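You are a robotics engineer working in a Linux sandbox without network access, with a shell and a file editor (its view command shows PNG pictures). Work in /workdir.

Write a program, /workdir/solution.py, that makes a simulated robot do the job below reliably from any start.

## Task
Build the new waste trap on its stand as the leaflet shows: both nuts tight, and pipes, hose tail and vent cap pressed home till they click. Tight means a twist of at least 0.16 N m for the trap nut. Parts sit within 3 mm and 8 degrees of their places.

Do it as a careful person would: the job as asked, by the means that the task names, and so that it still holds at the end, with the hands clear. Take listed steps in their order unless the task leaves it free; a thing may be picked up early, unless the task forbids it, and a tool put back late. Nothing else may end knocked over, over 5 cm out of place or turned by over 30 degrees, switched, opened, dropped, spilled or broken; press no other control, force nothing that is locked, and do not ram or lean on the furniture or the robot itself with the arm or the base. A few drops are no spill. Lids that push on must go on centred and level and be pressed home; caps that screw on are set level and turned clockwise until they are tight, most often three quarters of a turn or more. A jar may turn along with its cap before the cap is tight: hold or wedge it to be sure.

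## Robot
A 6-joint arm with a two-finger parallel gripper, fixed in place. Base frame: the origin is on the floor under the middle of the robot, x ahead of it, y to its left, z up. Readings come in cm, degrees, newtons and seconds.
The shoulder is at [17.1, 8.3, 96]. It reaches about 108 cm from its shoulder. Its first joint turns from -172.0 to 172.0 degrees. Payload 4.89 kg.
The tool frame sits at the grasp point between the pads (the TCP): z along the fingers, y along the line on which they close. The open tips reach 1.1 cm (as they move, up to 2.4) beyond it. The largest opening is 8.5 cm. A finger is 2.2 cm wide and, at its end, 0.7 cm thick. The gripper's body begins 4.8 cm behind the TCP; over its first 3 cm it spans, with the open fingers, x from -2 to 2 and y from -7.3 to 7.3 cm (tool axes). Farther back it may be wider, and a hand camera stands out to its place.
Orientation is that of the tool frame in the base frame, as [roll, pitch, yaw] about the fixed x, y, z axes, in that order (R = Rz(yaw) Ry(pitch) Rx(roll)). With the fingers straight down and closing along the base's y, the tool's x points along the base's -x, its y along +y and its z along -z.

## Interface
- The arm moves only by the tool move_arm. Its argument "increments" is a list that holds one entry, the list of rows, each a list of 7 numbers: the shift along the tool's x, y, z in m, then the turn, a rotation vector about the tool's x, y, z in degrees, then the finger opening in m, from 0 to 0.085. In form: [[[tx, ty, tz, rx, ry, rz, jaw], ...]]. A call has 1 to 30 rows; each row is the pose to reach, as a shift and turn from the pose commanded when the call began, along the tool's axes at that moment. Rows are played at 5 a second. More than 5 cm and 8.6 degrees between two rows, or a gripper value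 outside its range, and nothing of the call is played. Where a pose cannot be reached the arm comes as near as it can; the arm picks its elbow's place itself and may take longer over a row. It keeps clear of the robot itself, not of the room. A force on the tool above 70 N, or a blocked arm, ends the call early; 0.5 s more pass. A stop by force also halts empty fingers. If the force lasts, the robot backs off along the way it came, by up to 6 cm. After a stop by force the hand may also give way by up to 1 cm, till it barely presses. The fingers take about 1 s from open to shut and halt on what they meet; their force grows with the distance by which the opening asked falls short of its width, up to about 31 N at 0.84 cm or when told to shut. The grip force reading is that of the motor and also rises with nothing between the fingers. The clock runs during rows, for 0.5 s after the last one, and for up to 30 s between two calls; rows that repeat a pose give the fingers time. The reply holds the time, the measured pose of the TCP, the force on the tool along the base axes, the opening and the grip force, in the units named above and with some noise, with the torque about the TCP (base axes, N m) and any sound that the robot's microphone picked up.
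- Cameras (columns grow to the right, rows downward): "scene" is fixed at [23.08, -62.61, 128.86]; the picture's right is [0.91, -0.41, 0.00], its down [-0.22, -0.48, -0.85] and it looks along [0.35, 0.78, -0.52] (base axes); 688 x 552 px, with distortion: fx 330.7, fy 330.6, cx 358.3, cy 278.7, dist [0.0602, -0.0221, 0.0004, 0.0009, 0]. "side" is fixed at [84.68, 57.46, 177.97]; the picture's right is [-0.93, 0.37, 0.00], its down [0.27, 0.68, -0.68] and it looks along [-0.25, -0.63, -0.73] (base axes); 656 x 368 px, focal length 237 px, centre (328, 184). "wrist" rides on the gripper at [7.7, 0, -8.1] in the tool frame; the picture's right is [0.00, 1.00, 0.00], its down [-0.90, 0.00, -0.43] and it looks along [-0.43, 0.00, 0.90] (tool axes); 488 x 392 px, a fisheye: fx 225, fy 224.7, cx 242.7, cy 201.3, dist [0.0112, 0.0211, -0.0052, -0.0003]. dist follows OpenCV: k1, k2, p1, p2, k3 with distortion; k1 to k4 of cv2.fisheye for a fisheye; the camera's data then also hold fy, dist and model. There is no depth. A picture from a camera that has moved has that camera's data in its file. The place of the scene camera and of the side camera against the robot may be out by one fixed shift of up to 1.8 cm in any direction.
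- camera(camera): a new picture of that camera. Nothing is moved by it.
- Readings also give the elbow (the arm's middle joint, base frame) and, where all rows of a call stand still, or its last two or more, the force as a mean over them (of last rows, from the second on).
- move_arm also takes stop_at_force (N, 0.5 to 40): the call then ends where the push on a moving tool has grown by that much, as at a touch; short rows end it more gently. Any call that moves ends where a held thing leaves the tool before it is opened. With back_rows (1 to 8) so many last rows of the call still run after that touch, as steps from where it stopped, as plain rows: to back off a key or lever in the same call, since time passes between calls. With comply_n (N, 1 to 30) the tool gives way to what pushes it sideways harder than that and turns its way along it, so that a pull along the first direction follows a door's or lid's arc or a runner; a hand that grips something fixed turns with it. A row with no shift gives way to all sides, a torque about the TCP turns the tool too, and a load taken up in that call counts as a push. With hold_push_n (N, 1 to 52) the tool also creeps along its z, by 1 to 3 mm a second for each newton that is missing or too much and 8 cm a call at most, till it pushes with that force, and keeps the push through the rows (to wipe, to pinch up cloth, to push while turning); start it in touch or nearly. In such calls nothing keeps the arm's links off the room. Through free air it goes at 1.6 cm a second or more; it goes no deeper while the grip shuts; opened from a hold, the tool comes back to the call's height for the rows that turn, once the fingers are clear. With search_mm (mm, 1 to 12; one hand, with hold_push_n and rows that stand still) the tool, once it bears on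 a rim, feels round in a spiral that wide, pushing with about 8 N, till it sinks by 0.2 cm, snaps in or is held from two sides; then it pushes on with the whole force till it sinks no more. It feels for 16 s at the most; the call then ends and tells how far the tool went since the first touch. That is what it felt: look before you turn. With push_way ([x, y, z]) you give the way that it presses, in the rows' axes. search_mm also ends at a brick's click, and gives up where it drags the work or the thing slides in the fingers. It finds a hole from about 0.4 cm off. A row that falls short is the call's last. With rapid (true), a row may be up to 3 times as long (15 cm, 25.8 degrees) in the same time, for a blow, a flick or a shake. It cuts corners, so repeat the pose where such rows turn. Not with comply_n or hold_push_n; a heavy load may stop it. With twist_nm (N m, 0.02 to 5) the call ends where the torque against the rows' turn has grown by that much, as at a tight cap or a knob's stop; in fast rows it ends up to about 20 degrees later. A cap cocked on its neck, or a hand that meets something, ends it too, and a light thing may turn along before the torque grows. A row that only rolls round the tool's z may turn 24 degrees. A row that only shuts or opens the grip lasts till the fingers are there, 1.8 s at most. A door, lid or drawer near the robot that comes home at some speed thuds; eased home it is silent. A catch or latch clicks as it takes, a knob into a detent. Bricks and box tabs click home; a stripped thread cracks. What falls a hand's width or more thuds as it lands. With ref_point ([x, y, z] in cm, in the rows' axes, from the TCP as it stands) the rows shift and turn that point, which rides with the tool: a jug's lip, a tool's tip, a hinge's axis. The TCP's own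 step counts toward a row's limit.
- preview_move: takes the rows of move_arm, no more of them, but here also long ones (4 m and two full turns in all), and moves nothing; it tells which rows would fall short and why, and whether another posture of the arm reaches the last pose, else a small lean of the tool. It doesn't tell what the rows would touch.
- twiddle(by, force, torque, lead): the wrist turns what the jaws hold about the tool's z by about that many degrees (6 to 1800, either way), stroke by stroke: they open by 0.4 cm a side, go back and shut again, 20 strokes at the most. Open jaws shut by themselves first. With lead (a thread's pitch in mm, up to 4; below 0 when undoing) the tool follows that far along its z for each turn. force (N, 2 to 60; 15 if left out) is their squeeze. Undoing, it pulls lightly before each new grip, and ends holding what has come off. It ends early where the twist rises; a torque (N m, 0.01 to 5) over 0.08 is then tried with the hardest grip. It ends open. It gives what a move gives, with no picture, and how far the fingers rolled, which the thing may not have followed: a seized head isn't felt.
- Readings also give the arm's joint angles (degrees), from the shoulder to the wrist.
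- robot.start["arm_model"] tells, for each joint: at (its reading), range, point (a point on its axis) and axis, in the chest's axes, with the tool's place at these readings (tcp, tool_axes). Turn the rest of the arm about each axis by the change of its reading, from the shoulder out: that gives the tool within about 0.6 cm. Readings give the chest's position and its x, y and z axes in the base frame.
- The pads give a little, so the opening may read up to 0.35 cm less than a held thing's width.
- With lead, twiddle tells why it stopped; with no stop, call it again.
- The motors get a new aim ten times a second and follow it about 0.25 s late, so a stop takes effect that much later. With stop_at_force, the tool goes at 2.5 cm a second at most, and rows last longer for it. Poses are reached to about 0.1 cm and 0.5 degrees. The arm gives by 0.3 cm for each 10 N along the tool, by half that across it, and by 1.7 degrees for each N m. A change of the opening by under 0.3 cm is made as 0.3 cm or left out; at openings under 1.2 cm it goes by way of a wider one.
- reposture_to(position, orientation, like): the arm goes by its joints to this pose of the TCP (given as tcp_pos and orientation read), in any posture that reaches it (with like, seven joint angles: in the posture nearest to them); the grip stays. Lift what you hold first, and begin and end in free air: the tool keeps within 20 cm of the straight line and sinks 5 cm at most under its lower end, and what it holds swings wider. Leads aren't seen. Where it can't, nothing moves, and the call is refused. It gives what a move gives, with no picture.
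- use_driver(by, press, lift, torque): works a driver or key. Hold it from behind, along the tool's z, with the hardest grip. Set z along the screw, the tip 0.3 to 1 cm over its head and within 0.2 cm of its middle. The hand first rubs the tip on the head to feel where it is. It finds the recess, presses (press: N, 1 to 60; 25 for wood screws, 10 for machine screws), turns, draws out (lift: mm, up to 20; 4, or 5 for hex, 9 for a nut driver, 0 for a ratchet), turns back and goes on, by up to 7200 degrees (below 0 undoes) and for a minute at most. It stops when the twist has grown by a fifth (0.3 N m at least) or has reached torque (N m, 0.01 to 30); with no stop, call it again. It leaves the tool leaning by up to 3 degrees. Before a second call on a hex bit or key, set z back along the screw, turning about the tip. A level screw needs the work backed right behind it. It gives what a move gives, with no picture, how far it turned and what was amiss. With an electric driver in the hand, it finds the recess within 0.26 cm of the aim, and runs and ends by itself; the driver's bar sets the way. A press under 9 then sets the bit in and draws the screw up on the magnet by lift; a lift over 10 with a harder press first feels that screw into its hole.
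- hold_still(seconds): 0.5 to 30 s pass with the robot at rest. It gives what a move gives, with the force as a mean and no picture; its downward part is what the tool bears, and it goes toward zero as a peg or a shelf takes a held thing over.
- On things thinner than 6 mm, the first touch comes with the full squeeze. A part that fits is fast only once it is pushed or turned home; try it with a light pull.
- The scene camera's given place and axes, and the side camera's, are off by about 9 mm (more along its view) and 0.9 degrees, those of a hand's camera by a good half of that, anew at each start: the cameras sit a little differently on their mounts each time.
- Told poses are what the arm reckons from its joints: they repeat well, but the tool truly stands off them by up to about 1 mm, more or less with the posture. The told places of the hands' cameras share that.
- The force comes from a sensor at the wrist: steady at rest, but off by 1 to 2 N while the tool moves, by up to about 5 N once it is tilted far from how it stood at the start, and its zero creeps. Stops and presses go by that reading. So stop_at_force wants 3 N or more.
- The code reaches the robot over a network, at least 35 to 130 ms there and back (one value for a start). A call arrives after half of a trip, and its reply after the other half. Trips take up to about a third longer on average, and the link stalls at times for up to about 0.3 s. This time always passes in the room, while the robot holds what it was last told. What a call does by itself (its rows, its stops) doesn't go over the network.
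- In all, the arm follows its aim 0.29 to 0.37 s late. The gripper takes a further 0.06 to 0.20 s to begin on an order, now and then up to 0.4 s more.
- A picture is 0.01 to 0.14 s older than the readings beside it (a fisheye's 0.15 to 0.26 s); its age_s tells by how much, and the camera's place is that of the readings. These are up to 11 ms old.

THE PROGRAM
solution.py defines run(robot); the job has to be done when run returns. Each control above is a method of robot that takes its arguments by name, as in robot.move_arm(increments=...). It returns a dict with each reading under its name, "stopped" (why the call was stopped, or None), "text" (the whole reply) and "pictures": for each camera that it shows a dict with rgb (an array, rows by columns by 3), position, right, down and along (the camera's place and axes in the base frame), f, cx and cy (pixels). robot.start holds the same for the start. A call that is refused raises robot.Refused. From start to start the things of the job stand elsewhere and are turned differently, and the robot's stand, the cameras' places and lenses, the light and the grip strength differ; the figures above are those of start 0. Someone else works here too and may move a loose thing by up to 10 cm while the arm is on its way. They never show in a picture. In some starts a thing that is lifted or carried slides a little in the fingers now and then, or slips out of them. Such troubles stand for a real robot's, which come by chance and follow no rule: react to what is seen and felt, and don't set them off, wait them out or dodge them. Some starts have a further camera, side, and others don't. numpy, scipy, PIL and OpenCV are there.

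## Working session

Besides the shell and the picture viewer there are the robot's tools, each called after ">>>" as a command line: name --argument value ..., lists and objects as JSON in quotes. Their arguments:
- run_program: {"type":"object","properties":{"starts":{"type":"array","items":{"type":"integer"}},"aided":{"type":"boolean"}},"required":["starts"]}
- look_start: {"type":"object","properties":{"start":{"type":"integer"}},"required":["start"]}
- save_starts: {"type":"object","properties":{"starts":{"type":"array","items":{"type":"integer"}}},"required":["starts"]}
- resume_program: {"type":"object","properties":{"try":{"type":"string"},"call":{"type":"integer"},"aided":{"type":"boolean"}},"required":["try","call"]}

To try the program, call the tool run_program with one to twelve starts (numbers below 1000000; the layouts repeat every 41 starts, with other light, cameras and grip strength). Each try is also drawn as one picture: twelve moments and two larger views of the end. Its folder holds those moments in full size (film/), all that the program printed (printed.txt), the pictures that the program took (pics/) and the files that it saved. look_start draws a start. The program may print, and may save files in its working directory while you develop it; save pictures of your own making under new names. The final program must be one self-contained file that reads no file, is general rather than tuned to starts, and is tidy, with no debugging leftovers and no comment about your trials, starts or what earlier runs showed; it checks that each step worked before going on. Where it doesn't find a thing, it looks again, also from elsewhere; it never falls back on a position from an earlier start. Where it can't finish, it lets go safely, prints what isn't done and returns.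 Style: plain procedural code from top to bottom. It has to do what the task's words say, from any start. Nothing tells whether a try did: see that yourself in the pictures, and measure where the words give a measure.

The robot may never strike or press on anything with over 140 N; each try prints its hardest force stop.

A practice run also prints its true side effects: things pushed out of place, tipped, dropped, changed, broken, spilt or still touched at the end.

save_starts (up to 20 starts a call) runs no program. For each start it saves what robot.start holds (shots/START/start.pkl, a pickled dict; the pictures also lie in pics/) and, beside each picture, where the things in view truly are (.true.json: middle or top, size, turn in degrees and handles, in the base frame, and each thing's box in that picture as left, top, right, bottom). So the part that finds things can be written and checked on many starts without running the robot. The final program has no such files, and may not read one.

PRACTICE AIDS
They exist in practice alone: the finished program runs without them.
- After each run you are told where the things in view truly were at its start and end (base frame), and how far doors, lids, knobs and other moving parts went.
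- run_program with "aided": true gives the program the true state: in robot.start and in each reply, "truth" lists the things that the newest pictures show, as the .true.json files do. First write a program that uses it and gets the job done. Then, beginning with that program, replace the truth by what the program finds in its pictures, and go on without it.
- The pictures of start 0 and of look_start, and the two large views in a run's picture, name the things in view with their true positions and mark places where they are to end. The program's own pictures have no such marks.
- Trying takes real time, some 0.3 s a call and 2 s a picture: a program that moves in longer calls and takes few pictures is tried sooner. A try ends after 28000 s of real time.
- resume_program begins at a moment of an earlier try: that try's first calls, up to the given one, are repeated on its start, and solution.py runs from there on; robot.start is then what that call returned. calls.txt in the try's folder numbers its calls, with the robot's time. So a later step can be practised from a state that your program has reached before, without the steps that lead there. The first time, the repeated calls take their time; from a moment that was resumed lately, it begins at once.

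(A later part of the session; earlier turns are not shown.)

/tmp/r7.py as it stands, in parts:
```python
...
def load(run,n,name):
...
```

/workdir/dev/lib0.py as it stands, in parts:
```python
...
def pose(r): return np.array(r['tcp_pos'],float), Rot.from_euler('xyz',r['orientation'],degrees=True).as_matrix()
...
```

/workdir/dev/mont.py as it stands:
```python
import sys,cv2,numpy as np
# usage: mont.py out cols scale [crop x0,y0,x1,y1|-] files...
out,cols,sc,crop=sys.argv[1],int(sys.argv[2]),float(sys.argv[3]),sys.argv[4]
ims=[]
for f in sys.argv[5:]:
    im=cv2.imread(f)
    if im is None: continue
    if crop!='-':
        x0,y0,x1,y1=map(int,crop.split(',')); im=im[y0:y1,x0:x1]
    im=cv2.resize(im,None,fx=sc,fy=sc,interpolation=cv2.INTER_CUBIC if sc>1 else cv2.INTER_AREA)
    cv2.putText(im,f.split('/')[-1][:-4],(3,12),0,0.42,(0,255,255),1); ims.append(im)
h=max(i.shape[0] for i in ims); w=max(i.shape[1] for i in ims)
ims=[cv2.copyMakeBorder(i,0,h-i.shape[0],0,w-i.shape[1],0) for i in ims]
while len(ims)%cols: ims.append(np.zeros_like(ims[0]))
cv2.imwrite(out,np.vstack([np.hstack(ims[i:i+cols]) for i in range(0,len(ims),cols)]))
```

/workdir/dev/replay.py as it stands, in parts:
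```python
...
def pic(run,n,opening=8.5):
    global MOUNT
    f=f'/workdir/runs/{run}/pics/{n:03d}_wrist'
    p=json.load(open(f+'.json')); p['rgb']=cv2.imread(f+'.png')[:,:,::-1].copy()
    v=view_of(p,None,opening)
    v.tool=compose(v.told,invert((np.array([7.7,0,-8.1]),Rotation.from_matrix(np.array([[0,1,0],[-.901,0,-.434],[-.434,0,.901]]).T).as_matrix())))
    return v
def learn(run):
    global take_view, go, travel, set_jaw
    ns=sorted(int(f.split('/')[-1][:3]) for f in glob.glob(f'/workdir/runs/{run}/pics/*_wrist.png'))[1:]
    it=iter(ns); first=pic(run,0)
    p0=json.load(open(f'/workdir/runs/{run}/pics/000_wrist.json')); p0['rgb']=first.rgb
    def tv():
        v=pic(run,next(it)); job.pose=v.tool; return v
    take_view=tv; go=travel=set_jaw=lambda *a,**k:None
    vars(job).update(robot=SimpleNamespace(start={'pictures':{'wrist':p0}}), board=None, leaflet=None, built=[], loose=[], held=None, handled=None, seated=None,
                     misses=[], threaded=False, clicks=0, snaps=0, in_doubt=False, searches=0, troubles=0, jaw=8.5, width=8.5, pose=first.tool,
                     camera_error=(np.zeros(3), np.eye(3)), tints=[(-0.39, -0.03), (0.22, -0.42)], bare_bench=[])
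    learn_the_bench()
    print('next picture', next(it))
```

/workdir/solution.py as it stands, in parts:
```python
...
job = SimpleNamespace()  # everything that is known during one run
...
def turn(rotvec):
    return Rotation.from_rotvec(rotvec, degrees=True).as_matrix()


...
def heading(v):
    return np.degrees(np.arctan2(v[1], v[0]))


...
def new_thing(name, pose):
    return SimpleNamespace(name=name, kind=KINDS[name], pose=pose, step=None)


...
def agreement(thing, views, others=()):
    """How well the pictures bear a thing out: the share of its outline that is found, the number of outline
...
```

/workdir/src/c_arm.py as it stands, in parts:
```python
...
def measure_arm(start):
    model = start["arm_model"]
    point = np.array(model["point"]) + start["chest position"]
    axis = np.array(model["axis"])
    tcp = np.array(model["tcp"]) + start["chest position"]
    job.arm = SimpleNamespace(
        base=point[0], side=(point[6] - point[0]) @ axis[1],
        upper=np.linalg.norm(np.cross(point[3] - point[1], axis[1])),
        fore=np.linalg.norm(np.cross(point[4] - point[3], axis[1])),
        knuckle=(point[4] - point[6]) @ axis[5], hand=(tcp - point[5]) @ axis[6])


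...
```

```bash
cd /workdir && sed -n 1560,1953p solution.py
```

```text
        if has_slid(other) and other.merit > best.merit + 3 + 0.12 * best.seen and other.share > best.share + 0.15:
            best = other
    if best.share > 0.55 or not part.kind.rolls:
        part.pose, job.hold = best.pose, compose(invert(job.pose), best.pose)
    if best.share < 0.35 and best.seen > 20:
        raise Trouble(f"it is unclear how the {part.name} lies in the fingers")


def tool_for(goal, lift):
    """The tool pose that holds the part at a height over its goal."""
    return compose(shifted(goal, Z * lift), invert(job.hold))


def set_aside():
    """Puts the held part down on a free spot of the board."""
    goal = best_goal(job.held, invert(job.hold), job.widths, ASIDE, job.pose)
    if goal is None:
        raise Trouble(f"there is no room to put the {job.held.name} down")
    travel(tool_for(goal[1], 4))
    lower(4.6)
    release(job.widths[1])


def move_away(name, near):
    """Takes a part from where it is awkward and puts it down on a free spot. Tells whether that could be done."""
    part, views = locate(name, near)
    plan = plan_grasp(part, ASIDE) or plan_grasp(part, ASIDE, 6)
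    if plan:
        take(part, plan, views)
        set_aside()
    return plan is not None


def fetch(step):
    """Takes a part for a step. One that lies awkwardly, or a part in its way, is first put down elsewhere."""
    for _ in range(6):
        near = middle_of(job.handled) if job.handled and job.handled.name == step.name else seat_of(step)[0]
        part, views = locate(step.name, near)
        plan = plan_grasp(part, step)
        if plan and plan.cost < 15:
            return take(part, plan, views)
        spot = middle_of(part)
        nearby = [other for other in job.loose if np.linalg.norm(middle_of(other) - spot) < 14]
        nearby.sort(key=lambda other: (other is not part, distance_to(spot[None], [other])[0]))
        if not any(move_away(other.name, middle_of(other)) for other in nearby[:3]):
            break
    raise Trouble(f"the {step.name} cannot be taken in a way that suits its place")


def aim(step, rot):
    """The pose that the held part has to reach, from a picture that shows both it and its seat."""
    view = take_view()
    measure_held(view)
    if share_built([view]) < 0.35:
        raise Trouble("the stand has been moved")
    base = built(step.base)
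    group = [base] + [part for part in job.built[1:] if part.step.base == step.base and not part.kind.rolls]
    copies = copies_of(group)
    fit([(copies, (0.05, 0.05, 1e-4, 1e-3, 1e-3, 1e-3))], [view], (3, 2, 1.5), without(surroundings(), *group))
    goal = seat_of(step)[0] + np.clip(0.7 * (copies[0].pose[0] - base.pose[0]), -0.12, 0.12), rot
    if clearance([tool_for(goal, step.mouth + 0.4)], job.widths[0], surroundings(but=job.held))[0] < 0:
        raise Trouble(f"the {step.name} has shifted in the fingers too much")
    return goal


def height_over(goal):
    return job.held.pose[0][2] - goal[0][2]


def sink(goal, idle):
    """Lowers the held part and pushes it gently for as long as it goes down."""
    lower(height_over(goal) + (0 if job.held.kind.rolls else 0.3))
    before = np.inf
    while 0.15 < height_over(goal) < before - 0.12:
        before = height_over(goal)
        push_down(idle + 7, 5)


def feel_in(step, goal, radius):
    """Sets the held part down on its seat and, while it meets a rim, lifts it and tries a little to each side."""
    offsets = [0 * X] + [radius * level(azimuth) for azimuth in (0, 180, 60, 240, 120, 300)]
    ring = (built("gasket").pose[0] - seat_of(step)[0]) * [1, 1, 0] if step.name == "bowl" else 0 * X
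    height, tried = step.mouth + 0.4, 0
    while tried < len(offsets):
        go(tool_for(shifted(goal, offsets[tried] + ring * (height > step.mouth - 0.1)), height), 1, rest=2)
        sink(goal, job.force[2])
        if height_over(goal) < step.drop:
            return
        tried, height = (0 if height_over(goal) < height - 0.75 else tried + 1), height_over(goal) + 0.3
        go(shifted(job.pose, Z * 0.45), 0.25)


def insert(step):
    """Sets the held part down in its seat."""
    choice = best_goal(job.held, invert(job.hold), job.widths, step, job.pose)
    if choice is None:
        raise Trouble(f"the {step.name} lies in the fingers in a way that does not suit its place")
    travel(tool_for(choice[1], step.mouth + 4))
    goal = aim(step, choice[1][1])
    for radius in (0.1, 0.2, 0.3):
        go(tool_for(goal, step.mouth + 0.8), 1, rest=3)
        goal = aim(step, goal[1])
        feel_in(step, goal, radius)
        if height_over(goal) < step.drop:
            measure_held(take_view())
        if height_over(goal) < step.drop + 0.08:
            return release(job.widths[1])
    raise Trouble(f"the {step.name} does not go into its place")


# ---------------------------------------------------------------- turning, pressing and checking

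def spun(pose, angle, part):
    """The pose turned about the upright axis of a part."""
    return nudged(pose, [0, 0, 0, 0, 0, np.radians(angle)], part.pose[0])


def from_above(part, point, opening, sweep=0.0):
    """A tool pose with the fingertips at a point of the part, free to go round the part's axis by sweep."""
    tips, own, options = placed(np.array(point), part.pose), riders_of(part), []
    for lean, spin in itertools.product((0, 6, 12) if sweep == 0 else (0,), range(0, 360, 10)):
        rot = turn(np.cross(outward(tips), Z) * lean) @ turn(Z * spin) @ DOWN
        tool = tips - rot[:, 2] * fingertip(opening), rot
        poses = [spun(tool, by, part) for by in np.linspace(0, sweep, 5 if sweep else 1)]
        gap = clearance(poses + [backed(tool, 5), backed(poses[-1], 5)], opening, without(surroundings(), *own)).min()
        free = gap > 0 and abs(posture(poses[-1]).roll - posture(tool).roll + sweep) < 90
        if free and clearance([tool], opening, own)[0] > 0:
            beside = abs(rot[:, 1] @ part.pose[1][:, 0]) * bool(part.kind.rolls)
            options.append((strain(tool, gap) + lean / 6 + beside + np.abs(rot - job.pose[1]).max() / 8, tool))
    if not options:
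        raise Trouble(f"the {part.name} cannot be reached from above")
    return min(options, key=lambda option: option[0])[1]


def inspect(part, step):
    """Looks at a part that has been let go. Tells whether it sits in its seat, sunk in or not."""
    views = look_at(placed(part.kind.middle * [1, 1, 1.6], part.pose), 2 + bool(part.kind.rolls), part)
    follow_stand(views)
    others, seat, depths = surroundings(but=part), seat_of(step)[0], np.arange(0, step.sinks + 0.01, 0.45)
    best = best_of([new_thing(part.name, (seat - Z * depth, part.pose[1])) for depth in depths],
                   functools.partial(match, leeway=(0.2, 0.2, 0.2, 3, 3, 6), span=0.4), views, others)
    if best.share < 0.6:
        other = best_of(jostled(best, 0.6, 15), match, views, others)
        best = other if other.merit > 1.2 * best.merit + 4 else best
    part.pose, tilt = best.pose, angle_between(best.pose[1][:, 2], Z)
    off = placed(Z * part.kind.middle[2], part.pose) - seat - Z * part.kind.middle[2]
    return best.share > 0.42 and np.linalg.norm(off[:2]) < 0.25 and -step.sinks - 0.33 < off[2] < 0.3 and tilt < 6.5


def roll_by(angle, **options):
    """Turns the hand about its own axis, clockwise as it looks; returns the reply and how far it turned."""
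    before, step = posture(job.pose).roll, 10 if options else 22
    turns = np.linspace(0, angle, int(np.ceil(abs(angle) / step)) + 1)[1:]
    reply = play([[0, 0, 0, 0, 0, by] for by in turns], **options)
    return reply, posture(job.pose).roll - before


def screw_down(nut, step):
    """Turns a nut clockwise, stroke by stroke, until it is tight."""
    width, stroke, nut.pose = nut.kind.grips[0][2], 300, (nut.pose[0], np.eye(3))
    tool, job.jaw = from_above(nut, Z * 0.7, width + 1, -stroke), width + 1
    travel(backed(tool, 5))
    close_in(tool, width + 1)
    travel_left, sunk = step.sinks - (seat_of(step)[0][2] - nut.pose[0][2]), 0
    for count in range(7):
        grip("nut", width)
        reply, turned = roll_by(stroke, hold_push_n=4 if count < 4 else 8, twist_nm=0.24)
        twist, sunk = abs(play([[0] * 6] * 2)["wrist_torque"][2]), tool[0][2] - job.pose[0][2]
        tight = reply["stopped"] and twist > 0.19
        if tight and sunk < travel_left - 0.45:
            tight, turned = False, turned + roll_by(-max(turned, 1))[1]
        twist -= abs(set_jaw(width + 1)["wrist_torque"][2])
        job.threaded |= sunk > 0.2
        if tight and twist > 0.19:
            return go(backed(job.pose, 5), 1.5)
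        if turned > 5:
            roll_by(-turned)
        go(shifted(tool, -Z * np.clip(sunk, 0, travel_left)))
    raise Trouble("a nut does not get tight")


# The inlet pipe carries the hose tail far out on its branch, so it has to be turned more exactly.
YAW_WITHIN = {"inlet pipe": 1.0, "outlet tee": 2.2}


def yaw_error(pipe, step):
    return wrap(heading(seat_of(step)[1][:, 0]) - heading(pipe.pose[1][:, 0]))


def measure_turn(pipe, step):
    """Looks how far a pipe has to be turned in its socket for its branch to point the right way."""
    group, fits = riders_of(pipe), []
    views, others = look_at(placed(pipe.kind.middle * [1, 1, 1.6], pipe.pose), 3, pipe), without(surroundings(), *group)
    for by in (0, 8, -8, 16, -16, 24, -24, 32, -32):
        copies = copies_of(group)
        carry(copies, spun(pipe.pose, by, pipe))
        fit([(copies, (0.1, 0.1, 0.1, 1, 1, 6))], views, reaches_for(pipe, views, 0.5), others,
            frame=(pipe.pose[0], np.eye(3)))
        merit = sum(agreement(copy, views, others + without(copies, copy))[2] for copy in copies)
        fits.append((merit, wrap(heading(copies[0].pose[1][:, 0]) - heading(pipe.pose[1][:, 0]))))
    carry(group, spun(pipe.pose, max(fits)[1], pipe))
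    return yaw_error(pipe, step)


def handle_of(pipe):
    """Where the fingertips hold a pipe to turn it, and the width there."""
    riders = [part.name for part in riders_of(pipe)]
    if pipe.name == "inlet pipe":
        return ((RISER_X, 0, 8), 2.86) if "bowl" in riders else ((0, 0, 7.3), 5.2)
    return ((0, 0, 7.6), 4.2) if "vent cap" in riders else ((0, 0, 9.3), 2.8)


def turn_pipe(pipe, step, within):
    """Turns a pipe in its socket until its branch points the right way. Tells whether it had to be turned."""
    point, width = handle_of(pipe)
    for attempt in range(5):
        error = measure_turn(pipe, step)
        if abs(error) < within + 0.25 * attempt:
            return attempt > 0
        tool, job.jaw = from_above(pipe, point, width + 1.2, error), width + 1.2
        travel(backed(tool, 5))
        close_in(tool, width + 1.2)
        grip(pipe.name, width)
        before = job.pose
        follow([spun(before, by, pipe) for by in np.linspace(0, error, int(abs(error) / 8) + 2)[1:]], 2, twist_nm=0.8)
        carry(riders_of(pipe), spun(pipe.pose, rotvec_of(job.pose[1] @ before[1].T)[2], pipe))
        release(width + 1.2)
    raise Trouble(f"the {pipe.name} does not turn the right way")


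# Where the fingertips press on a part: the jaw's opening and the height on the part.
PRESS_ON = {"inlet pipe": (3.5, 8.6), "outlet tee": (3.3, 9.1), "hose tail": (0, 5.0), "vent cap": (0, 3.1),
            "gasket": (3.5, 0.8), "bowl": (5.8, 4.6)}
CLICKING = ("inlet pipe", "outlet tee", "hose tail", "vent cap")


def joints_built():
    return [part for part in job.built if part.name in CLICKING]


def press(part, clicks):
    """Presses a part down with the fingertips, harder and harder, until so many joints have clicked."""
    opening, height = PRESS_ON[part.name]
    tool, job.jaw = from_above(part, Z * (height + 0.5), opening), opening
    travel(backed(tool, 4))
    go(shifted(tool, Z * 0.3), 1)
    idle = job.force[2]
    lower(1.6)
    for force in (18, 26, 34, 42):
        if job.clicks < clicks:
            push_down(idle + force, 6)
    if opening:
        push_down(idle + 2, 4)
        set_jaw(opening + 1.2)
    go(backed(tool, 4), 1)


def check_joints():
    """Makes sure that the pipes point the right way and that whatever has come undone is pressed home again."""
    joints = joints_built()
    for _ in range(4):
        follow_stand(look_at(job.stand.pose[0] + Z * 2))
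        turned = [turn_pipe(pipe, pipe.step, 1.4 * YAW_WITHIN[pipe.name]) for pipe in joints if pipe.kind.rolls]
        if not any(turned) and job.clicks >= len(joints):
            job.in_doubt = False
            return
        for part in joints:
            if job.clicks < len(joints):
                stack = {"inlet pipe": ("gasket", "bowl"), "outlet tee": ("vent cap",)}.get(part.name, ())
                press([top for top in job.built if top is part or top.name in stack][-1], len(joints))
    raise Trouble("a joint does not stay home")


def confirm(part, step):
    """Makes sure that a part is in its seat. One that has taken its thread or has clicked must be."""
    fast = job.threaded or job.clicks > len(joints_built())
    if not inspect(part, step) and not fast:
        job.seated = None
        raise Trouble(f"the {part.name} does not sit in its place")


def finish(part, step):
    """Screws down or presses home a part that sits in its seat, as it needs."""
    if part.name == "nut":
        screw_down(part, step)
    if part.kind.rolls:
        turn_pipe(part, step, YAW_WITHIN[part.name])
    if part.name in CLICKING and job.clicks <= len(joints_built()):
        snaps = job.snaps
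        press(part, len(joints_built()) + 1)
        if job.snaps == snaps:
            raise Trouble(f"the {part.name} has not clicked")
    if step.sinks:
        confirm(part, step)
    if part.kind.rolls:
        job.in_doubt |= abs(yaw_error(part, step)) > 1.4 * YAW_WITHIN[part.name]
    elif part.name != "gasket":
        part.pose = shifted(seat_of(step), -Z * step.sinks)


# ---------------------------------------------------------------- the job

def fit_part(step):
    """Does one step of the leaflet, or what is left of it."""
    if job.seated is None:
        at_risk = [part for part in job.loose if part.name != step.name and on_the_brink(part)]
        for part in at_risk or (stranded_parts() if step.name == "inlet pipe" else ()):
            move_away(part.name, middle_of(part))
        fetch(step)
        insert(step)
        job.seated = job.handled
    part = job.seated
    confirm(part, step)
    finish(part, step)
    part.step, job.seated, job.handled, job.misses, job.threaded = step, None, None, [], False
    job.loose, job.built = without(job.loose, part), job.built + [part]
    job.in_doubt |= not steps_left()


def back_off():
    """Gets the hand out of whatever it was doing and puts down what it holds."""
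    if not job.held and job.jaw < job.width - 0.2:
        set_jaw(job.width + 0.8, 3)
    ways = [shifted(job.pose, Z * 5), backed(job.pose, 5)]
    gaps = clearance(ways, job.width, surroundings(but=job.held))
    if gaps.max() > -9:
        move(ways[int(gaps[0] == -9 if job.held else gaps[1] > min(gaps[0], 0.5))], 1)
    if job.held:
        set_aside()


def recover(thorough):
    """After trouble: finds the part that was last handled and only then checks what is built, which it might hide.
    If thorough, a part that lies amiss on the stand is taken off first."""
    back_off()
    part = job.handled
    if part and job.seated is None:
        if any(part is other for other in job.loose):
            review(look_at(middle_of(part), 3, part, stray=part.name), part)
        if part.name in names_left(job.loose):
            part = job.handled = locate(part.name, middle_of(part))[0]
        if thorough and any(part is other for other in job.loose) and middle_of(part)[2] > job.stand.pose[0][2] - 1:
            move_away(part.name, middle_of(part))
    check_built()


def build():
    troubles, troubled = 0, False
    while steps_left() or job.in_doubt:
        try:
            if troubled:
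                recover(troubles > 1)
            troubled = False
            if job.in_doubt and job.seated is None:
                check_joints()
            if steps_left():
                fit_part(steps_left()[0])
                troubles = 0
        except (Trouble, job.robot.Refused) as trouble:
            print(f"Trying again: {trouble}.")
            troubles, troubled = troubles + 1, True
            job.troubles += 1
            if troubles > 11 or job.troubles > 50 or job.searches > 12:
                raise Trouble("too many tries have failed") from trouble


def withdraw():
    """Lets go of whatever is held and lifts the hand clear of the work."""
    try:
        back_off()
    except (Trouble, job.robot.Refused):
        if job.held:
            lower(30)
            release(job.widths[1])
    travel(perch(shifted(job.pose, -outward(job.pose[0]) * 12), BENCH_HEIGHT + 36, True))


def run(robot):
    vars(job).update(robot=robot, board=None, leaflet=None, built=[], loose=[], held=None, handled=None, seated=None,
                     misses=[], threaded=False, clicks=0, snaps=0, in_doubt=False, searches=0, troubles=0, jaw=8.5,
                     camera_error=(np.zeros(3), np.eye(3)), tints=[(-0.39, -0.03), (0.22, -0.42)], bare_bench=[])
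    measure_arm(robot.start)
    note(robot.start)
    try:
        learn_the_bench()
        build()
        print("The trap is built.")
    except (Trouble, robot.Refused) as trouble:
        undone = ", ".join(step.title for step in steps_left()) or "a joint is not home"
        print(f"Stopped: {trouble}. Not done: {undone}.")
    try:
        withdraw()
    except (Trouble, robot.Refused) as trouble:
        print(f"The hand stays where it is: {trouble}.")
```

```bash
cd /workdir && cat > /tmp/hid032.py <<'E'
exec(open('/workdir/dev/replay.py').read())
S={245:(83.1,16.0),246:(73.1,1.0),247:(73.2,11.0),248:(78.1,-4.0),249:(83.1,6.0),250:(68.1,6.0),251:(73.1,6.0),252:(68.1,11.0),253:(83.1,6.0),254:(73.1,6.0),255:(78.1,-4.0),256:(68.9,1.1)}
vars(job).update(camera_error=(np.zeros(3), np.eye(3)), tints=[(-0.39, -0.03), (0.22, -0.42)])
rows={'b':[],'y':[]}
for s,(x,y) in S.items():
    run=f'032_start{s}'; best={'b':[], 'y':[]}
    for f in sorted(glob.glob(f'/workdir/runs/{run}/pics/*_wrist.png')):
        n=int(f.split('/')[-1][:3]); p=json.load(open(f[:-4]+'.json'))
        R=np.array([p['right'],p['down'],p['along']]); 
        im=None
        for k,pt in (('b',(x+(1.0 if s==256 else 0),y+10.8,91.8)),('y',(x,y-4.6,94.3))):
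            c=R@(np.array(pt)-np.array(p['position'])); d=np.linalg.norm(c); th=np.arccos(c[2]/d)
            if d>22 or th>0.5: continue
            u=np.array([p['cx'],p['cy']])+p['f']*th*c[:2]/np.linalg.norm(c[:2])
            if im is None: im=cv2.imread(f)
            h=int(p['f']*3.2/d); a=im[max(int(u[1])-h,0):int(u[1])+h,max(int(u[0])-h,0):int(u[0])+h]
            B,G,Rr=[a[...,i].astype(int) for i in range(3)]
            m=((B>Rr+45)&(B>G+20)) if k=='b' else ((Rr>B+80)&(G>B+65)&(G>0.72*Rr))
            if m.mean()>0.03: best[k].append((n,cv2.resize(a,(150,150),interpolation=cv2.INTER_CUBIC)))
    for k in 'by':
        n,a=best[k][-1] if best[k] else (0,np.zeros((150,150,3),np.uint8))
        cv2.putText(a,f'{s}:{n}',(3,12),0,0.45,(0,0,255),1); rows[k].append(a)
g=rows['b']+rows['y']
cv2.imwrite('/tmp/hid.png',np.vstack([np.hstack(g[i:i+6]) for i in range(0,24,6)]))
E
python3 /tmp/hid032.py
```

```text
(no output)
```

View /tmp/hid.png

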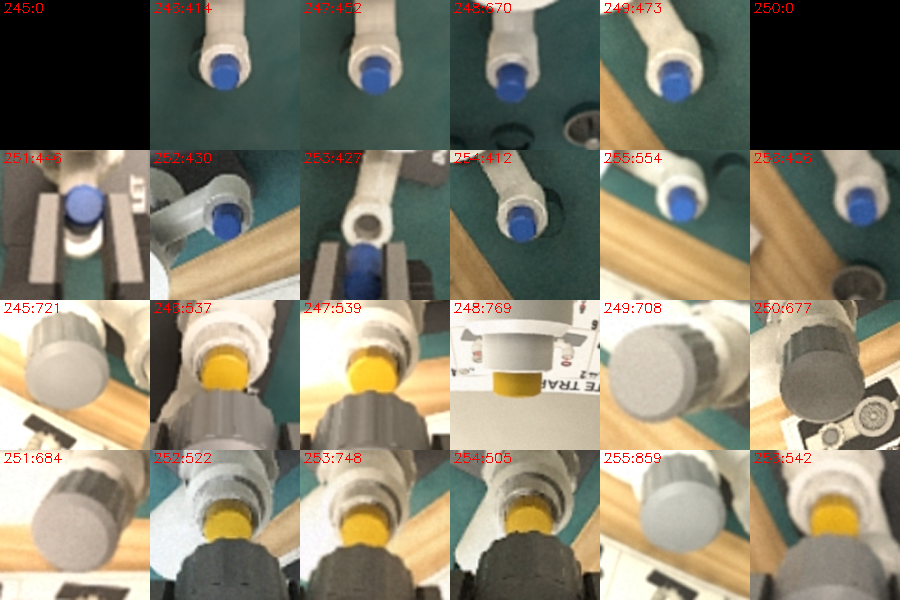

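```bash
cd /workdir && python3 - <<'E'
s=open('/tmp/hid032.py').read()
s=s.replace("B,G,Rr=[a[...,i].astype(int) for i in range(3)]","q=a[h-h//4:h+h//4,h-h//4:h+h//4]; B,G,Rr=[q[...,i].astype(int)+1 for i in range(3)]")
s=s.replace("m=((B>Rr+45)&(B>G+20)) if k=='b' else ((Rr>B+80)&(G>B+65)&(G>0.72*Rr))","m=((B>1.25*Rr)&(B>1.12*G)) if k=='b' else ((Rr>1.7*B)&(G>1.5*B))")
s=s.replace("m.mean()>0.03","m.mean()>0.3 and p['along'][2]<-0.5")
open('/tmp/hid032.py','w').write(s)
E
python3 /tmp/hid032.py
```

```text
(no output)
```

View /tmp/hid.png

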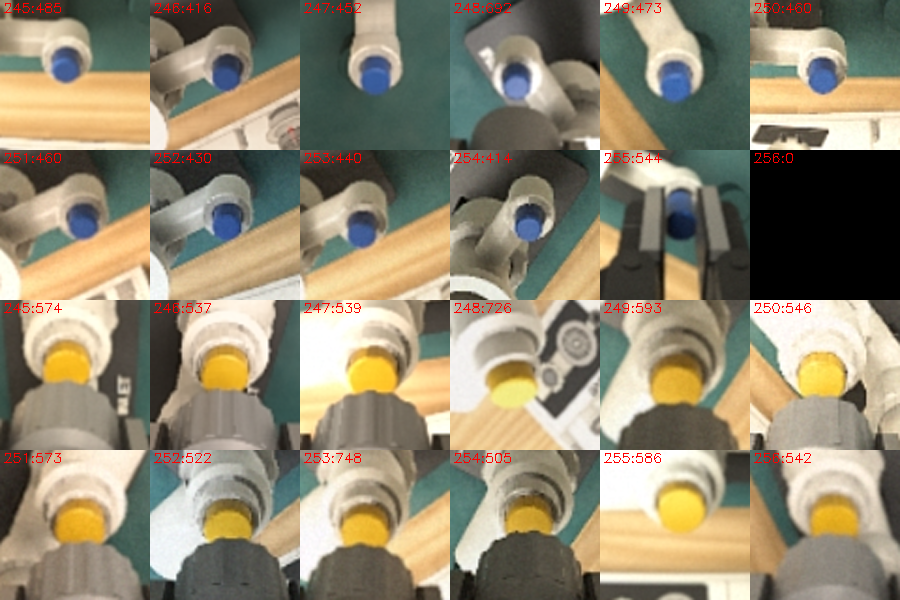

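```bash
cd /workdir && cat > /tmp/st256.py <<'E'
exec(open('/workdir/dev/replay.py').read())
run='032_start256'
learn(run)
st=job.stand
print(st.pose[0].round(2), round(heading(st.pose[1][:,0]),1))
a=new_thing(st.name, st.pose)
b=new_thing(st.name, (st.pose[0]+[0.8,0.1,0], turn(Z*-5)@st.pose[1]))
ns=sorted(int(f.split('/')[-1][:3]) for f in glob.glob(f'/workdir/runs/{run}/pics/*_wrist.png'))
out=[]
for n in ns:
    if n<380: continue
    v=pic(run,n)
    ra,rb=agreement(a,[v],[]),agreement(b,[v],[])
    if max(ra[1],rb[1])>60 and abs(ra[0]-rb[0])>0.08: out.append(f"{n}{'A' if ra[0]>rb[0] else 'B'}")
print(' '.join(out))
E
timeout 500 python3 /tmp/st256.py; grep -n 'def agreement' -A14 solution.py
```

```text
next picture 42
[68.1   1.05 85.97] 0.0
394A 396A 399A 404A 422A 467B 470B 487A 491B 503B 509B 512B 516B 524B 526B 542A 554B 570B 577B 580B 582B 584B 603B 606B 631B 633B 643B 661A 663A 666A 673A 676B 680B 682B 686A 688B
582:def agreement(thing, views, others=()):
583-    """How well the pictures bear a thing out: the share of its outline that is found, the number of outline
584-    points in sight, and the number of all its edge points found less those missed."""
585-    hits, outlines = [np.zeros(0)], [np.zeros(0, bool)]
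586-    for view in views:
587-        points, across, outline = expected_edges(thing, view, solid_of(others))
588-        if len(points):
589-            found, contrast, scale = find_edges(view, points, across, 2.5)
590-            hits.append(np.clip((contrast - 5) / 8, 0, 1) * np.clip(2 - np.abs(found) / (0.45 + 0.02 * scale), 0, 1))
591-            outlines.append(outline)
592-    hits, outline = np.concatenate(hits), np.concatenate(outlines)
593-    return hits[outline].sum() / max(outline.sum(), 1), outline.sum(), (hits - np.where(outline, 0.5, 0.35)).sum()
594-
595-
596-# ---------------------------------------------------------------- finding things by their colour and outline
```

```bash
cd /workdir && f=$(ls runs/032_start256/pics/*_wrist.png | awk -F/ '{n=substr($NF,1,3)+0; if(n>=400&&n<=495)print}'); echo $f | wc -w; python3 dev/mont.py /tmp/m256.png 6 0.45 - $f; sed -n 370,445p runs/032_start256/calls.txt | awk '{printf "%s:%s:%s ",$1,$2,substr($4,1,3)}'
```

```text
26
370:700.4:mov 371:702.5:mov 372:702.5:cam 373:703.8:mov 374:706.4:mov 375:706.5:cam 376:708.6:mov 377:708.6:cam 378:709.9:mov 379:713.9:mov 380:713.9:cam 381:715.6:mov 382:717.3:mov 383:718.9:mov 384:721.0:mov 385:721.0:cam 386:725.5:mov 387:725.6:cam 388:728.4:mov 389:730.0:mov 390:730.1:cam 391:734.6:mov 392:734.8:cam 393:741.9:mov 394:743.5:mov 395:743.5:cam 396:744.7:mov 397:747.3:mov 398:749.2:mov 399:751.2:mov 400:751.3:cam 401:753.4:mov 402:758.9:mov 403:760.5:mov 404:760.6:cam 405:762.7:mov 406:762.7:cam 407:764.0:mov 408:768.0:mov 409:769.6:mov 410:771.3:mov 411:771.4:cam 412:773.5:mov 413:775.1:mov 414:778.7:mov 415:780.6:mov 416:780.6:cam 417:785.1:mov 418:785.2:cam 419:787.6:mov 420:789.3:mov 421:789.3:cam 422:790.5:mov 423:794.2:mov 424:795.8:mov 425:795.9:cam 426:797.1:mov 427:800.6:mov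 428:802.2:mov 429:802.3:cam 430:803.8:mov 431:806.5:mov 432:809.0:mov 433:809.1:cam 434:810.3:mov 435:816.4:mov 436:818.0:mov 437:818.1:cam 438:819.1:mov 439:824.1:mov 440:825.6:mov 441:825.7:cam 442:828.9:mov 443:830.6:mov 444:832.6:mov 445:834.5:mov 
```

View /tmp/m256.png

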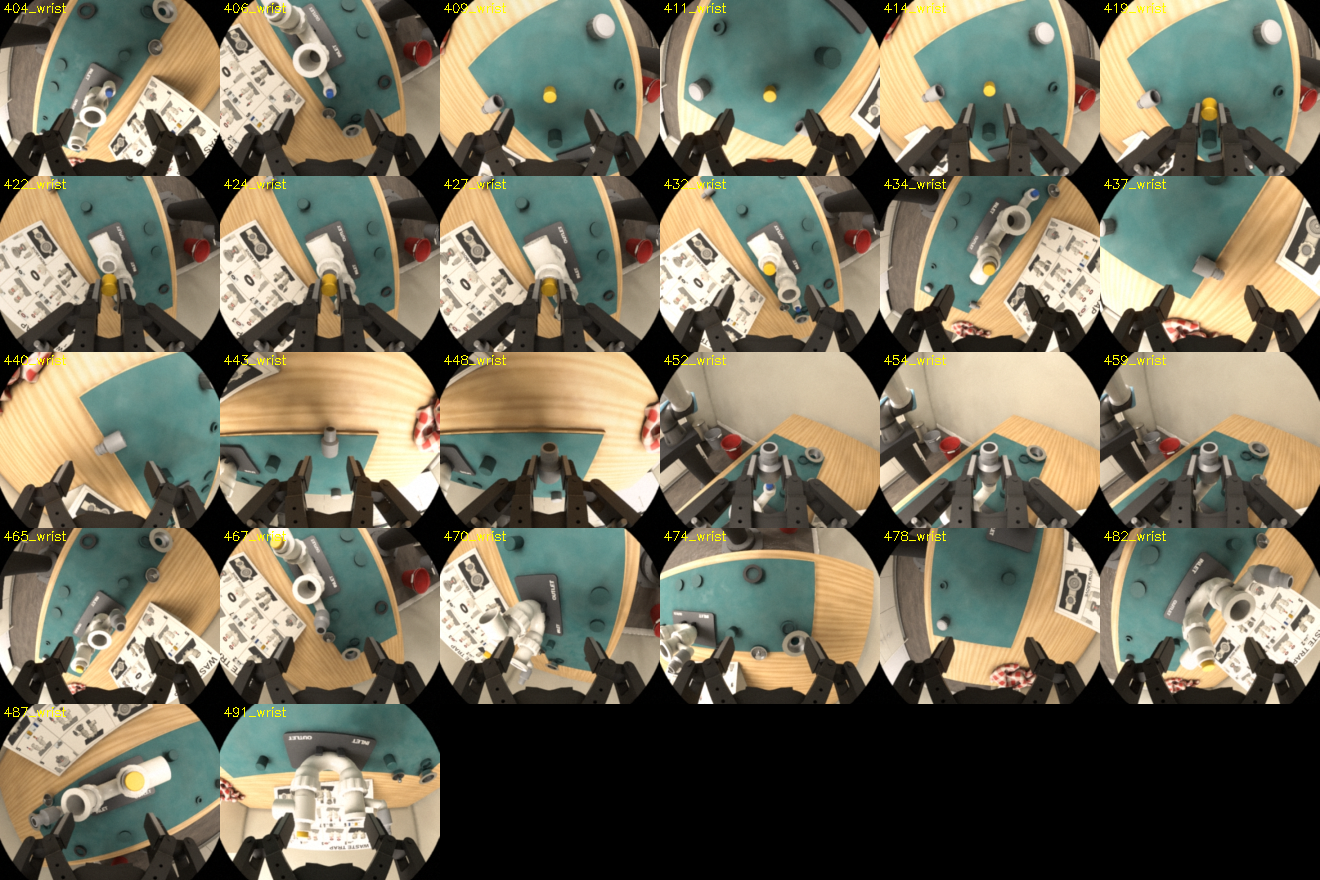

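```bash
cd /workdir && P=runs/032_start256/pics; python3 dev/mont.py /tmp/m256b.png 3 1.7 120,120,370,392 $P/452_wrist.png $P/454_wrist.png $P/459_wrist.png; cat > /tmp/st256b.py <<'E'
exec(open('/workdir/dev/replay.py').read())
run='032_start256'
for n in (448,452,454,459,465):
    v=pic(run,n); print(n, v.tool[0].round(2), 'z',v.tool[1][:,2].round(2),'x',v.tool[1][:,0].round(2),'y',v.tool[1][:,1].round(2))
E
python3 /tmp/st256b.py; grep -n 'def release' -B2 -A28 solution.py; grep -n 'def lower' -A22 solution.py; grep -n 'def push_down' -A14 solution.py
```

```text
448 [ 76.68 -31.31  82.06] z [-0.26  0.   -0.97] x [ 0.97  0.01 -0.26] y [ 0.01 -1.   -0.  ]
452 [69.16 10.6  99.  ] z [-0.57  0.76 -0.3 ] x [-0.17  0.25  0.95] y [ 0.8   0.6  -0.01]
454 [69.19 10.6  95.66] z [-0.58  0.78 -0.25] x [-0.15  0.2   0.97] y [0.8 0.6 0. ]
459 [69.18 10.61 92.77] z [-0.58  0.78 -0.22] x [-0.13  0.18  0.97] y [ 0.8  0.6 -0. ]
465 [ 68.24  11.94 101.22] z [-0.  0. -1.] x [-0.5   0.87  0.  ] y [ 0.87  0.5  -0.  ]
1517-
1518-
1519:def release(opening):
1520-    job.held = None
1521-    set_jaw(opening, 3)
1522-    go(backed(job.pose, 5), 1.5)
1523-
1524-
1525-def take(part, plan, views):
1526-    part.pose, job.jaw, job.handled = plan.pose, plan.widths[1], part
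1527-    travel(backed(compose(part.pose, plan.grasp), 6))
1528-    views = views + [take_view()]
1529-    share, seen, _ = agreement(part, views[-1:], surroundings(but=part))
1530-    if seen > 20 and share < 0.42:
1531-        raise Trouble(f"the {part.name} has been moved")
1532-    settle(part, views, surroundings(but=part))
1533-    job.misses.append(compose(part.pose, plan.grasp))
1534-    close_in(job.misses[-1], plan.widths[1])
1535-    grip(part.name, plan.widths[0])
1536-    job.misses.pop()
1537-    job.held, job.hold, job.grip_width, job.widths = part, compose(invert(job.pose), part.pose), job.width, plan.widths
1538-    go(shifted(job.pose, Z * 4), 1, rest=3)
1539-    measure_held(take_view())
1540-
1541-
1542-def measure_held(view):
1543-    """Finds how the held part lies in the fingers. It may have slid along the pads, which shows best across the
1544-    line of sight. A pipe is too long for a poor match to be trusted."""
1545-    part, others = job.held, surroundings(but=job.held)
1546-    pads, side = placed(Z * (fingertip(job.width) - 0.8), job.pose), job.pose[1][:, 1]
1547-    across = unit(np.cross(side, pads - camera_of(view)[0]))
1495:def lower(depth, force=4):
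1496-    """Goes straight down until something bears against the hand."""
1497-    move(shifted(job.pose, -Z * depth), 0.12, stop_at_force=force)
1498-
1499-
1500-def push_down(force, rows):
1501-    play([[0] * 6] * rows, hold_push_n=float(np.clip(force, 1, 52)), push_way=(-job.pose[1][2]).tolist())
1502-
1503-
1504-def close_in(tool, opening):
1505-    """Moves the open fingers round a part, feeling their way."""
1506-    job.jaw = opening
1507-    go(backed(tool, 3.5))
1508-    move(tool, 0.4, stop_at_force=6)
1509-    if np.linalg.norm(job.pose[0] - tool[0]) > 0.25:
1510-        raise Trouble("the fingers met something on their way in")
1511-
1512-
1513-def grip(name, width):
1514-    set_jaw(0, 3)
1515-    if not max(width - 0.5, 0.15) < job.width < width + 0.45:
1516-        raise Trouble(f"the fingers did not close on the {name} as they should")
1517-
1500:def push_down(force, rows):
1501-    play([[0] * 6] * rows, hold_push_n=float(np.clip(force, 1, 52)), push_way=(-job.pose[1][2]).tolist())
1502-
1503-
1504-def close_in(tool, opening):
1505-    """Moves the open fingers round a part, feeling their way."""
1506-    job.jaw = opening
1507-    go(backed(tool, 3.5))
1508-    move(tool, 0.4, stop_at_force=6)
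1509-    if np.linalg.norm(job.pose[0] - tool[0]) > 0.25:
1510-        raise Trouble("the fingers met something on their way in")
1511-
1512-
1513-def grip(name, width):
1514-    set_jaw(0, 3)
```

View /tmp/m256b.png

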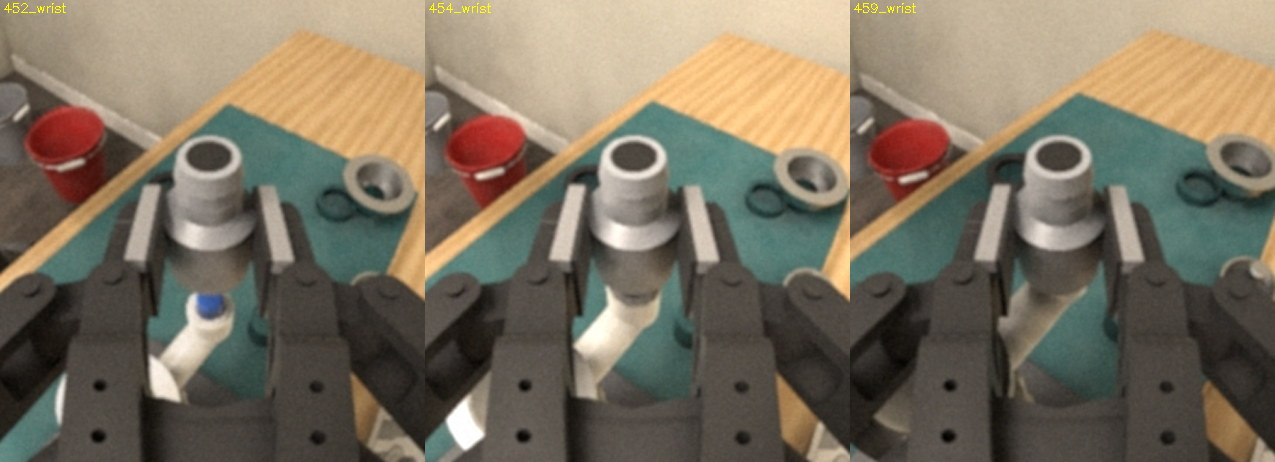

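```bash
cd /workdir && cmp solution.py /tmp/final032.py && grep -n 'grips' solution.py | head -20 && grep -n '"hose tail"' solution.py | head -5; cat > solution.py <<'E'
def show(robot, tag, r=None):
    if r:
        print(tag, r["tcp_pos"], r["orientation"], "F", r["wrist_force"], "T", r["wrist_torque"], r["grip_width"], r["stopped"])
    c = robot.camera(camera="scene")
    for t in c.get("truth", []):
        if any(k in str(t) for k in ("bend stand", "hose tail")):
            print("   ", tag, str(t)[:170])


def run(robot):
    r = robot.hold_still(seconds=0.5)
    show(robot, "held", r)
    w = r["grip_width"] / 100 + 0.014
    show(robot, "open", robot.move_arm(increments=[[[0, 0, 0, 0, 0, 0, w]] * 3]))
    for i in range(3):
        show(robot, f"back{i}", robot.move_arm(increments=[[[0, 0, -0.0167, 0, 0, 0, w]]]))
E
```

```text
152:def kind(colour, tubes, bulk=(), boxes=(), tilts=(0,), rolls=(), grips=(), even=False, shiny=False, endwise=False):
155:    grips are stretches of its axis: from, to, width between the pads, pads' middle off the axis."""
160:                           tilts=tilts, rolls=rolls, grips=grips, even=even, shiny=shiny, endwise=endwise)
181:                 grips=[(0, 0.9, 0.62, 1.89)], even=True),
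183:                grips=[(0, 2.1, 5.72, 0)], endwise=True),
187:                       tilts=(0, 45, 65, 85, 97), rolls=(78, -78), grips=[(7.8, 8.6, 5.2, 0), (0, 7.8, 3.8, 0)]),
191:                       grips=[(8.8, 10.6, 2.8, 0), (4.55, 8.8, 4.2, 0), (0, 4.55, 3.8, 0)]),
192:    "check valve": kind("blue", [tube(0.07, 2.6, 0, 0.6)], tilts=(0, 65, 90), grips=[(0, 2.7, 1.2, 0)],
194:    "vent float": kind("yellow", [tube(0.1, 2.28, 0, 1.0)], tilts=(0, 30, 90), grips=[(0.1, 2.3, 2.0, 0)],
197:                      tilts=(0, 65, 90, 115), grips=[(0, 2.85, 2.86, 0), (3.3, 5.0, 1.78, 0)], endwise=True),
199:                     grips=[(0, 2.85, 3.5, 0)], endwise=True),
200:    "gasket": kind("plain", [tube(0.04, 0.74, 1.68, 2.6)], tilts=(0, 20), grips=[(0, 0.8, 1.33, 1.935)], even=True),
203:                 grips=[(4.45, 4.6, 8.0, 0), (2.3, 4.4, 5.78, 0), (0, 2.1, 3.2, 0)], shiny=True),
206:                     grips=[(2.6, 3.6, 1.58, 0), (0, 1.5, 5.1, 0)], shiny=True),
1085:        grips = [(0.4 * rank + bool(grip[3]) * slant / 10, level(azimuth + 90) * flip, grip)
1086:                 for rank, grip in enumerate(part.kind.grips) if flip > 0 or 0 < slant < 180]
1088:            grips.append((1.0, Z * flip, (0, 1, length, flip * length / 2)))
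1089:        for cost, side, grip in grips:
1719:    width, stroke, nut.pose = nut.kind.grips[0][2], 300, (nut.pose[0], np.eye(3))
196:    "hose tail": kind("plain", [tube(0, 2.9, 1.18, 1.44), tube(3.2, 5.0, 0.6, 0.88)], [tube(2.9, 3.2, 0.6, 1.1)],
1236:         new_step("hose tail", "inlet pipe", (RISER_X, 0, 6.92), 2.2, 0.1, 0.5, 0.1),
1791:PRESS_ON = {"inlet pipe": (3.5, 8.6), "outlet tee": (3.3, 9.1), "hose tail": (0, 5.0), "vent cap": (0, 3.1),
1793:CLICKING = ("inlet pipe", "outlet tee", "hose tail", "vent cap")
```

>>> resume_program --try "032_start256" --call 411 --aided true

```text
start 256: the program ran to its end; ended at 777 s after 10 calls; force stops 0; side effects: none; picture: runs/033_start256/film.png
truly, at the start (base frame, cm): red seal middle [53.1, 5.6, 76.5], turned -90.0 degrees; red seal middle [53.1, -3.6, 76.5], turned -90.0 degrees; waste gasket middle [53.1, 24.5, 76.5], turned -90.0 degrees; waste bowl middle [71.9, 36.5, 77.4], turned 158.0 degrees; basket strainer middle [76.6, 25.7, 77.0], turned 95.0 degrees; blue check valve middle [58.6, -25.2, 76.4], turned -167.0 degrees; yellow vent float middle [65.2, -28.0, 76.3], turned -52.0 degrees; trap nut middle [53.1, 15.3, 76.1], turned -90.0 degrees; trap nut middle [63.5, -16.3, 76.1], turned -149.0 degrees; inlet pipe middle [60.2, 26.7, 76.8], turned -84.0 degrees; hose tail middle [76.6, -31.6, 76.5], turned 33.0 degrees; outlet tee middle [77.9, -23.8, 76.8], turned 18.0 degrees; vent cap middle [53.4, -33.9, 76.6], turned -63.0 degrees; trap bend stand middle [68.1, 1.0, 80.6], turned -90.0 degrees; teal work board middle [62.6, 1.0, 76.2], turned -90.0 degrees; waste trap leaflet middle [94.6, -1.8, 87.3], turned -82.0 degrees
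truly, at the end (base frame, cm): red seal middle [68.1, 5.7, 86.1], turned -91.0 degrees; red seal middle [68.2, -3.5, 86.1], turned -90.0 degrees; waste gasket middle [53.1, 24.5, 76.5], turned -90.0 degrees; waste bowl middle [71.9, 36.5, 77.4], turned 158.0 degrees; basket strainer middle [76.6, 25.7, 77.0], turned 95.0 degrees; yellow vent float middle [68.1, -3.5, 93.7], turned -54.0 degrees; trap nut middle [68.1, 5.6, 86.0], turned -80.0 degrees; trap nut middle [68.1, -3.6, 86.0], turned -141.0 degrees; inlet pipe middle [68.2, 8.0, 87.6], turned -91.0 degrees; hose tail middle [68.2, 11.8, 92.8], turned -63.0 degrees; outlet tee middle [68.1, -5.1, 88.6], turned -89.0 degrees; vent cap middle [53.4, -33.9, 76.6], turned -63.0 degrees; trap bend stand middle [68.1, 1.0, 80.6], turned -90.0 degrees; teal work board middle [62.6, 1.0, 76.2], turned -90.0 degrees; waste trap leaflet middle [94.6, -1.8, 87.3], turned -82.0 degrees
held [69.16, 10.62, 92.8] [-179.8, -76.9, 126.7] F [-0.9, 3.6, 6.4] T [-0.21, -0.03, 0.02] 2.85 None
    held {'name': 'hose tail', 'centre': [68.2, 11.8, 92.8], 'size': [2.9, 2.9, 5.0], 'yaw': -63.0, 'tilt': 2, 'foot_top_z': [90.3, 95.4]}
    held {'name': 'trap bend stand', 'centre': [68.1, 1.0, 80.6], 'size': [21.0, 12.0, 11.0], 'yaw': -90.0, 'tilt': 0, 'foot_top_z': [75.1, 86.1]}
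open [69.15, 10.62, 92.81] [-179.7, -76.9, 126.5] F [-1.3, 3.3, -0.3] T [-0.02, -0.07, -0.01] 4.25 None
    open {'name': 'hose tail', 'centre': [68.2, 11.8, 92.8], 'size': [2.9, 2.9, 5.0], 'yaw': -63.0, 'tilt': 0, 'foot_top_z': [90.3, 95.3]}
    open {'name': 'trap bend stand', 'centre': [68.1, 1.0, 80.6], 'size': [21.0, 12.0, 11.0], 'yaw': -90.0, 'tilt': 0, 'foot_top_z': [75.1, 86.1]}
back0 [70.02, 9.45, 93.12] [-178.7, -77.0, 125.4] F [-3.6, 7.3, 3.7] T [0.0, 0.09, -0.15] 4.21 None
    back0 {'name': 'hose tail', 'centre': [68.2, 11.8, 92.8], 'size': [2.9, 2.9, 5.0], 'yaw': -63.0, 'tilt': 0, 'foot_top_z': [90.3, 95.3]}
    back0 {'name': 'trap bend stand', 'centre': [68.1, 1.0, 80.6], 'size': [21.0, 12.0, 11.0], 'yaw': -90.0, 'tilt': 0, 'foot_top_z': [75.1, 86.1]}
back1 [70.97, 8.14, 93.5] [-178.5, -77.1, 125.2] F [-2.8, 5.2, 4.3] T [0.09, 0.17, -0.19] 4.25 None
    back1 {'name': 'hose tail', 'centre': [68.2, 11.8, 92.8], 'size': [2.9, 2.9, 5.0], 'yaw': -63.0, 'tilt': 0, 'foot_top_z': [90.3, 95.3]}
    back1 {'name': 'trap bend stand', 'centre': [68.1, 1.0, 80.6], 'size': [21.0, 12.0, 11.0], 'yaw': -90.0, 'tilt': 0, 'foot_top_z': [75.1, 86.1]}
back2 [71.98, 6.78, 93.7] [-179.9, -77.1, 126.9] F [-1.3, 3.3, -0.2] T [-0.01, -0.06, 0.0] 4.25 None
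    back2 {'name': 'hose tail', 'centre': [68.2, 11.8, 92.8], 'size': [2.9, 2.9, 5.0], 'yaw': -63.0, 'tilt': 0, 'foot_top_z': [90.3, 95.3]}
    back2 {'name': 'trap bend stand', 'centre': [68.1, 1.0, 80.6], 'size': [21.0, 12.0, 11.0], 'yaw': -90.0, 'tilt': 0, 'foot_top_z': [75.1, 86.1]}
```

```bash
cd /workdir && cp solution.py /tmp/probe.py && cp /tmp/final032.py solution.py
```

```text
(no output)
```

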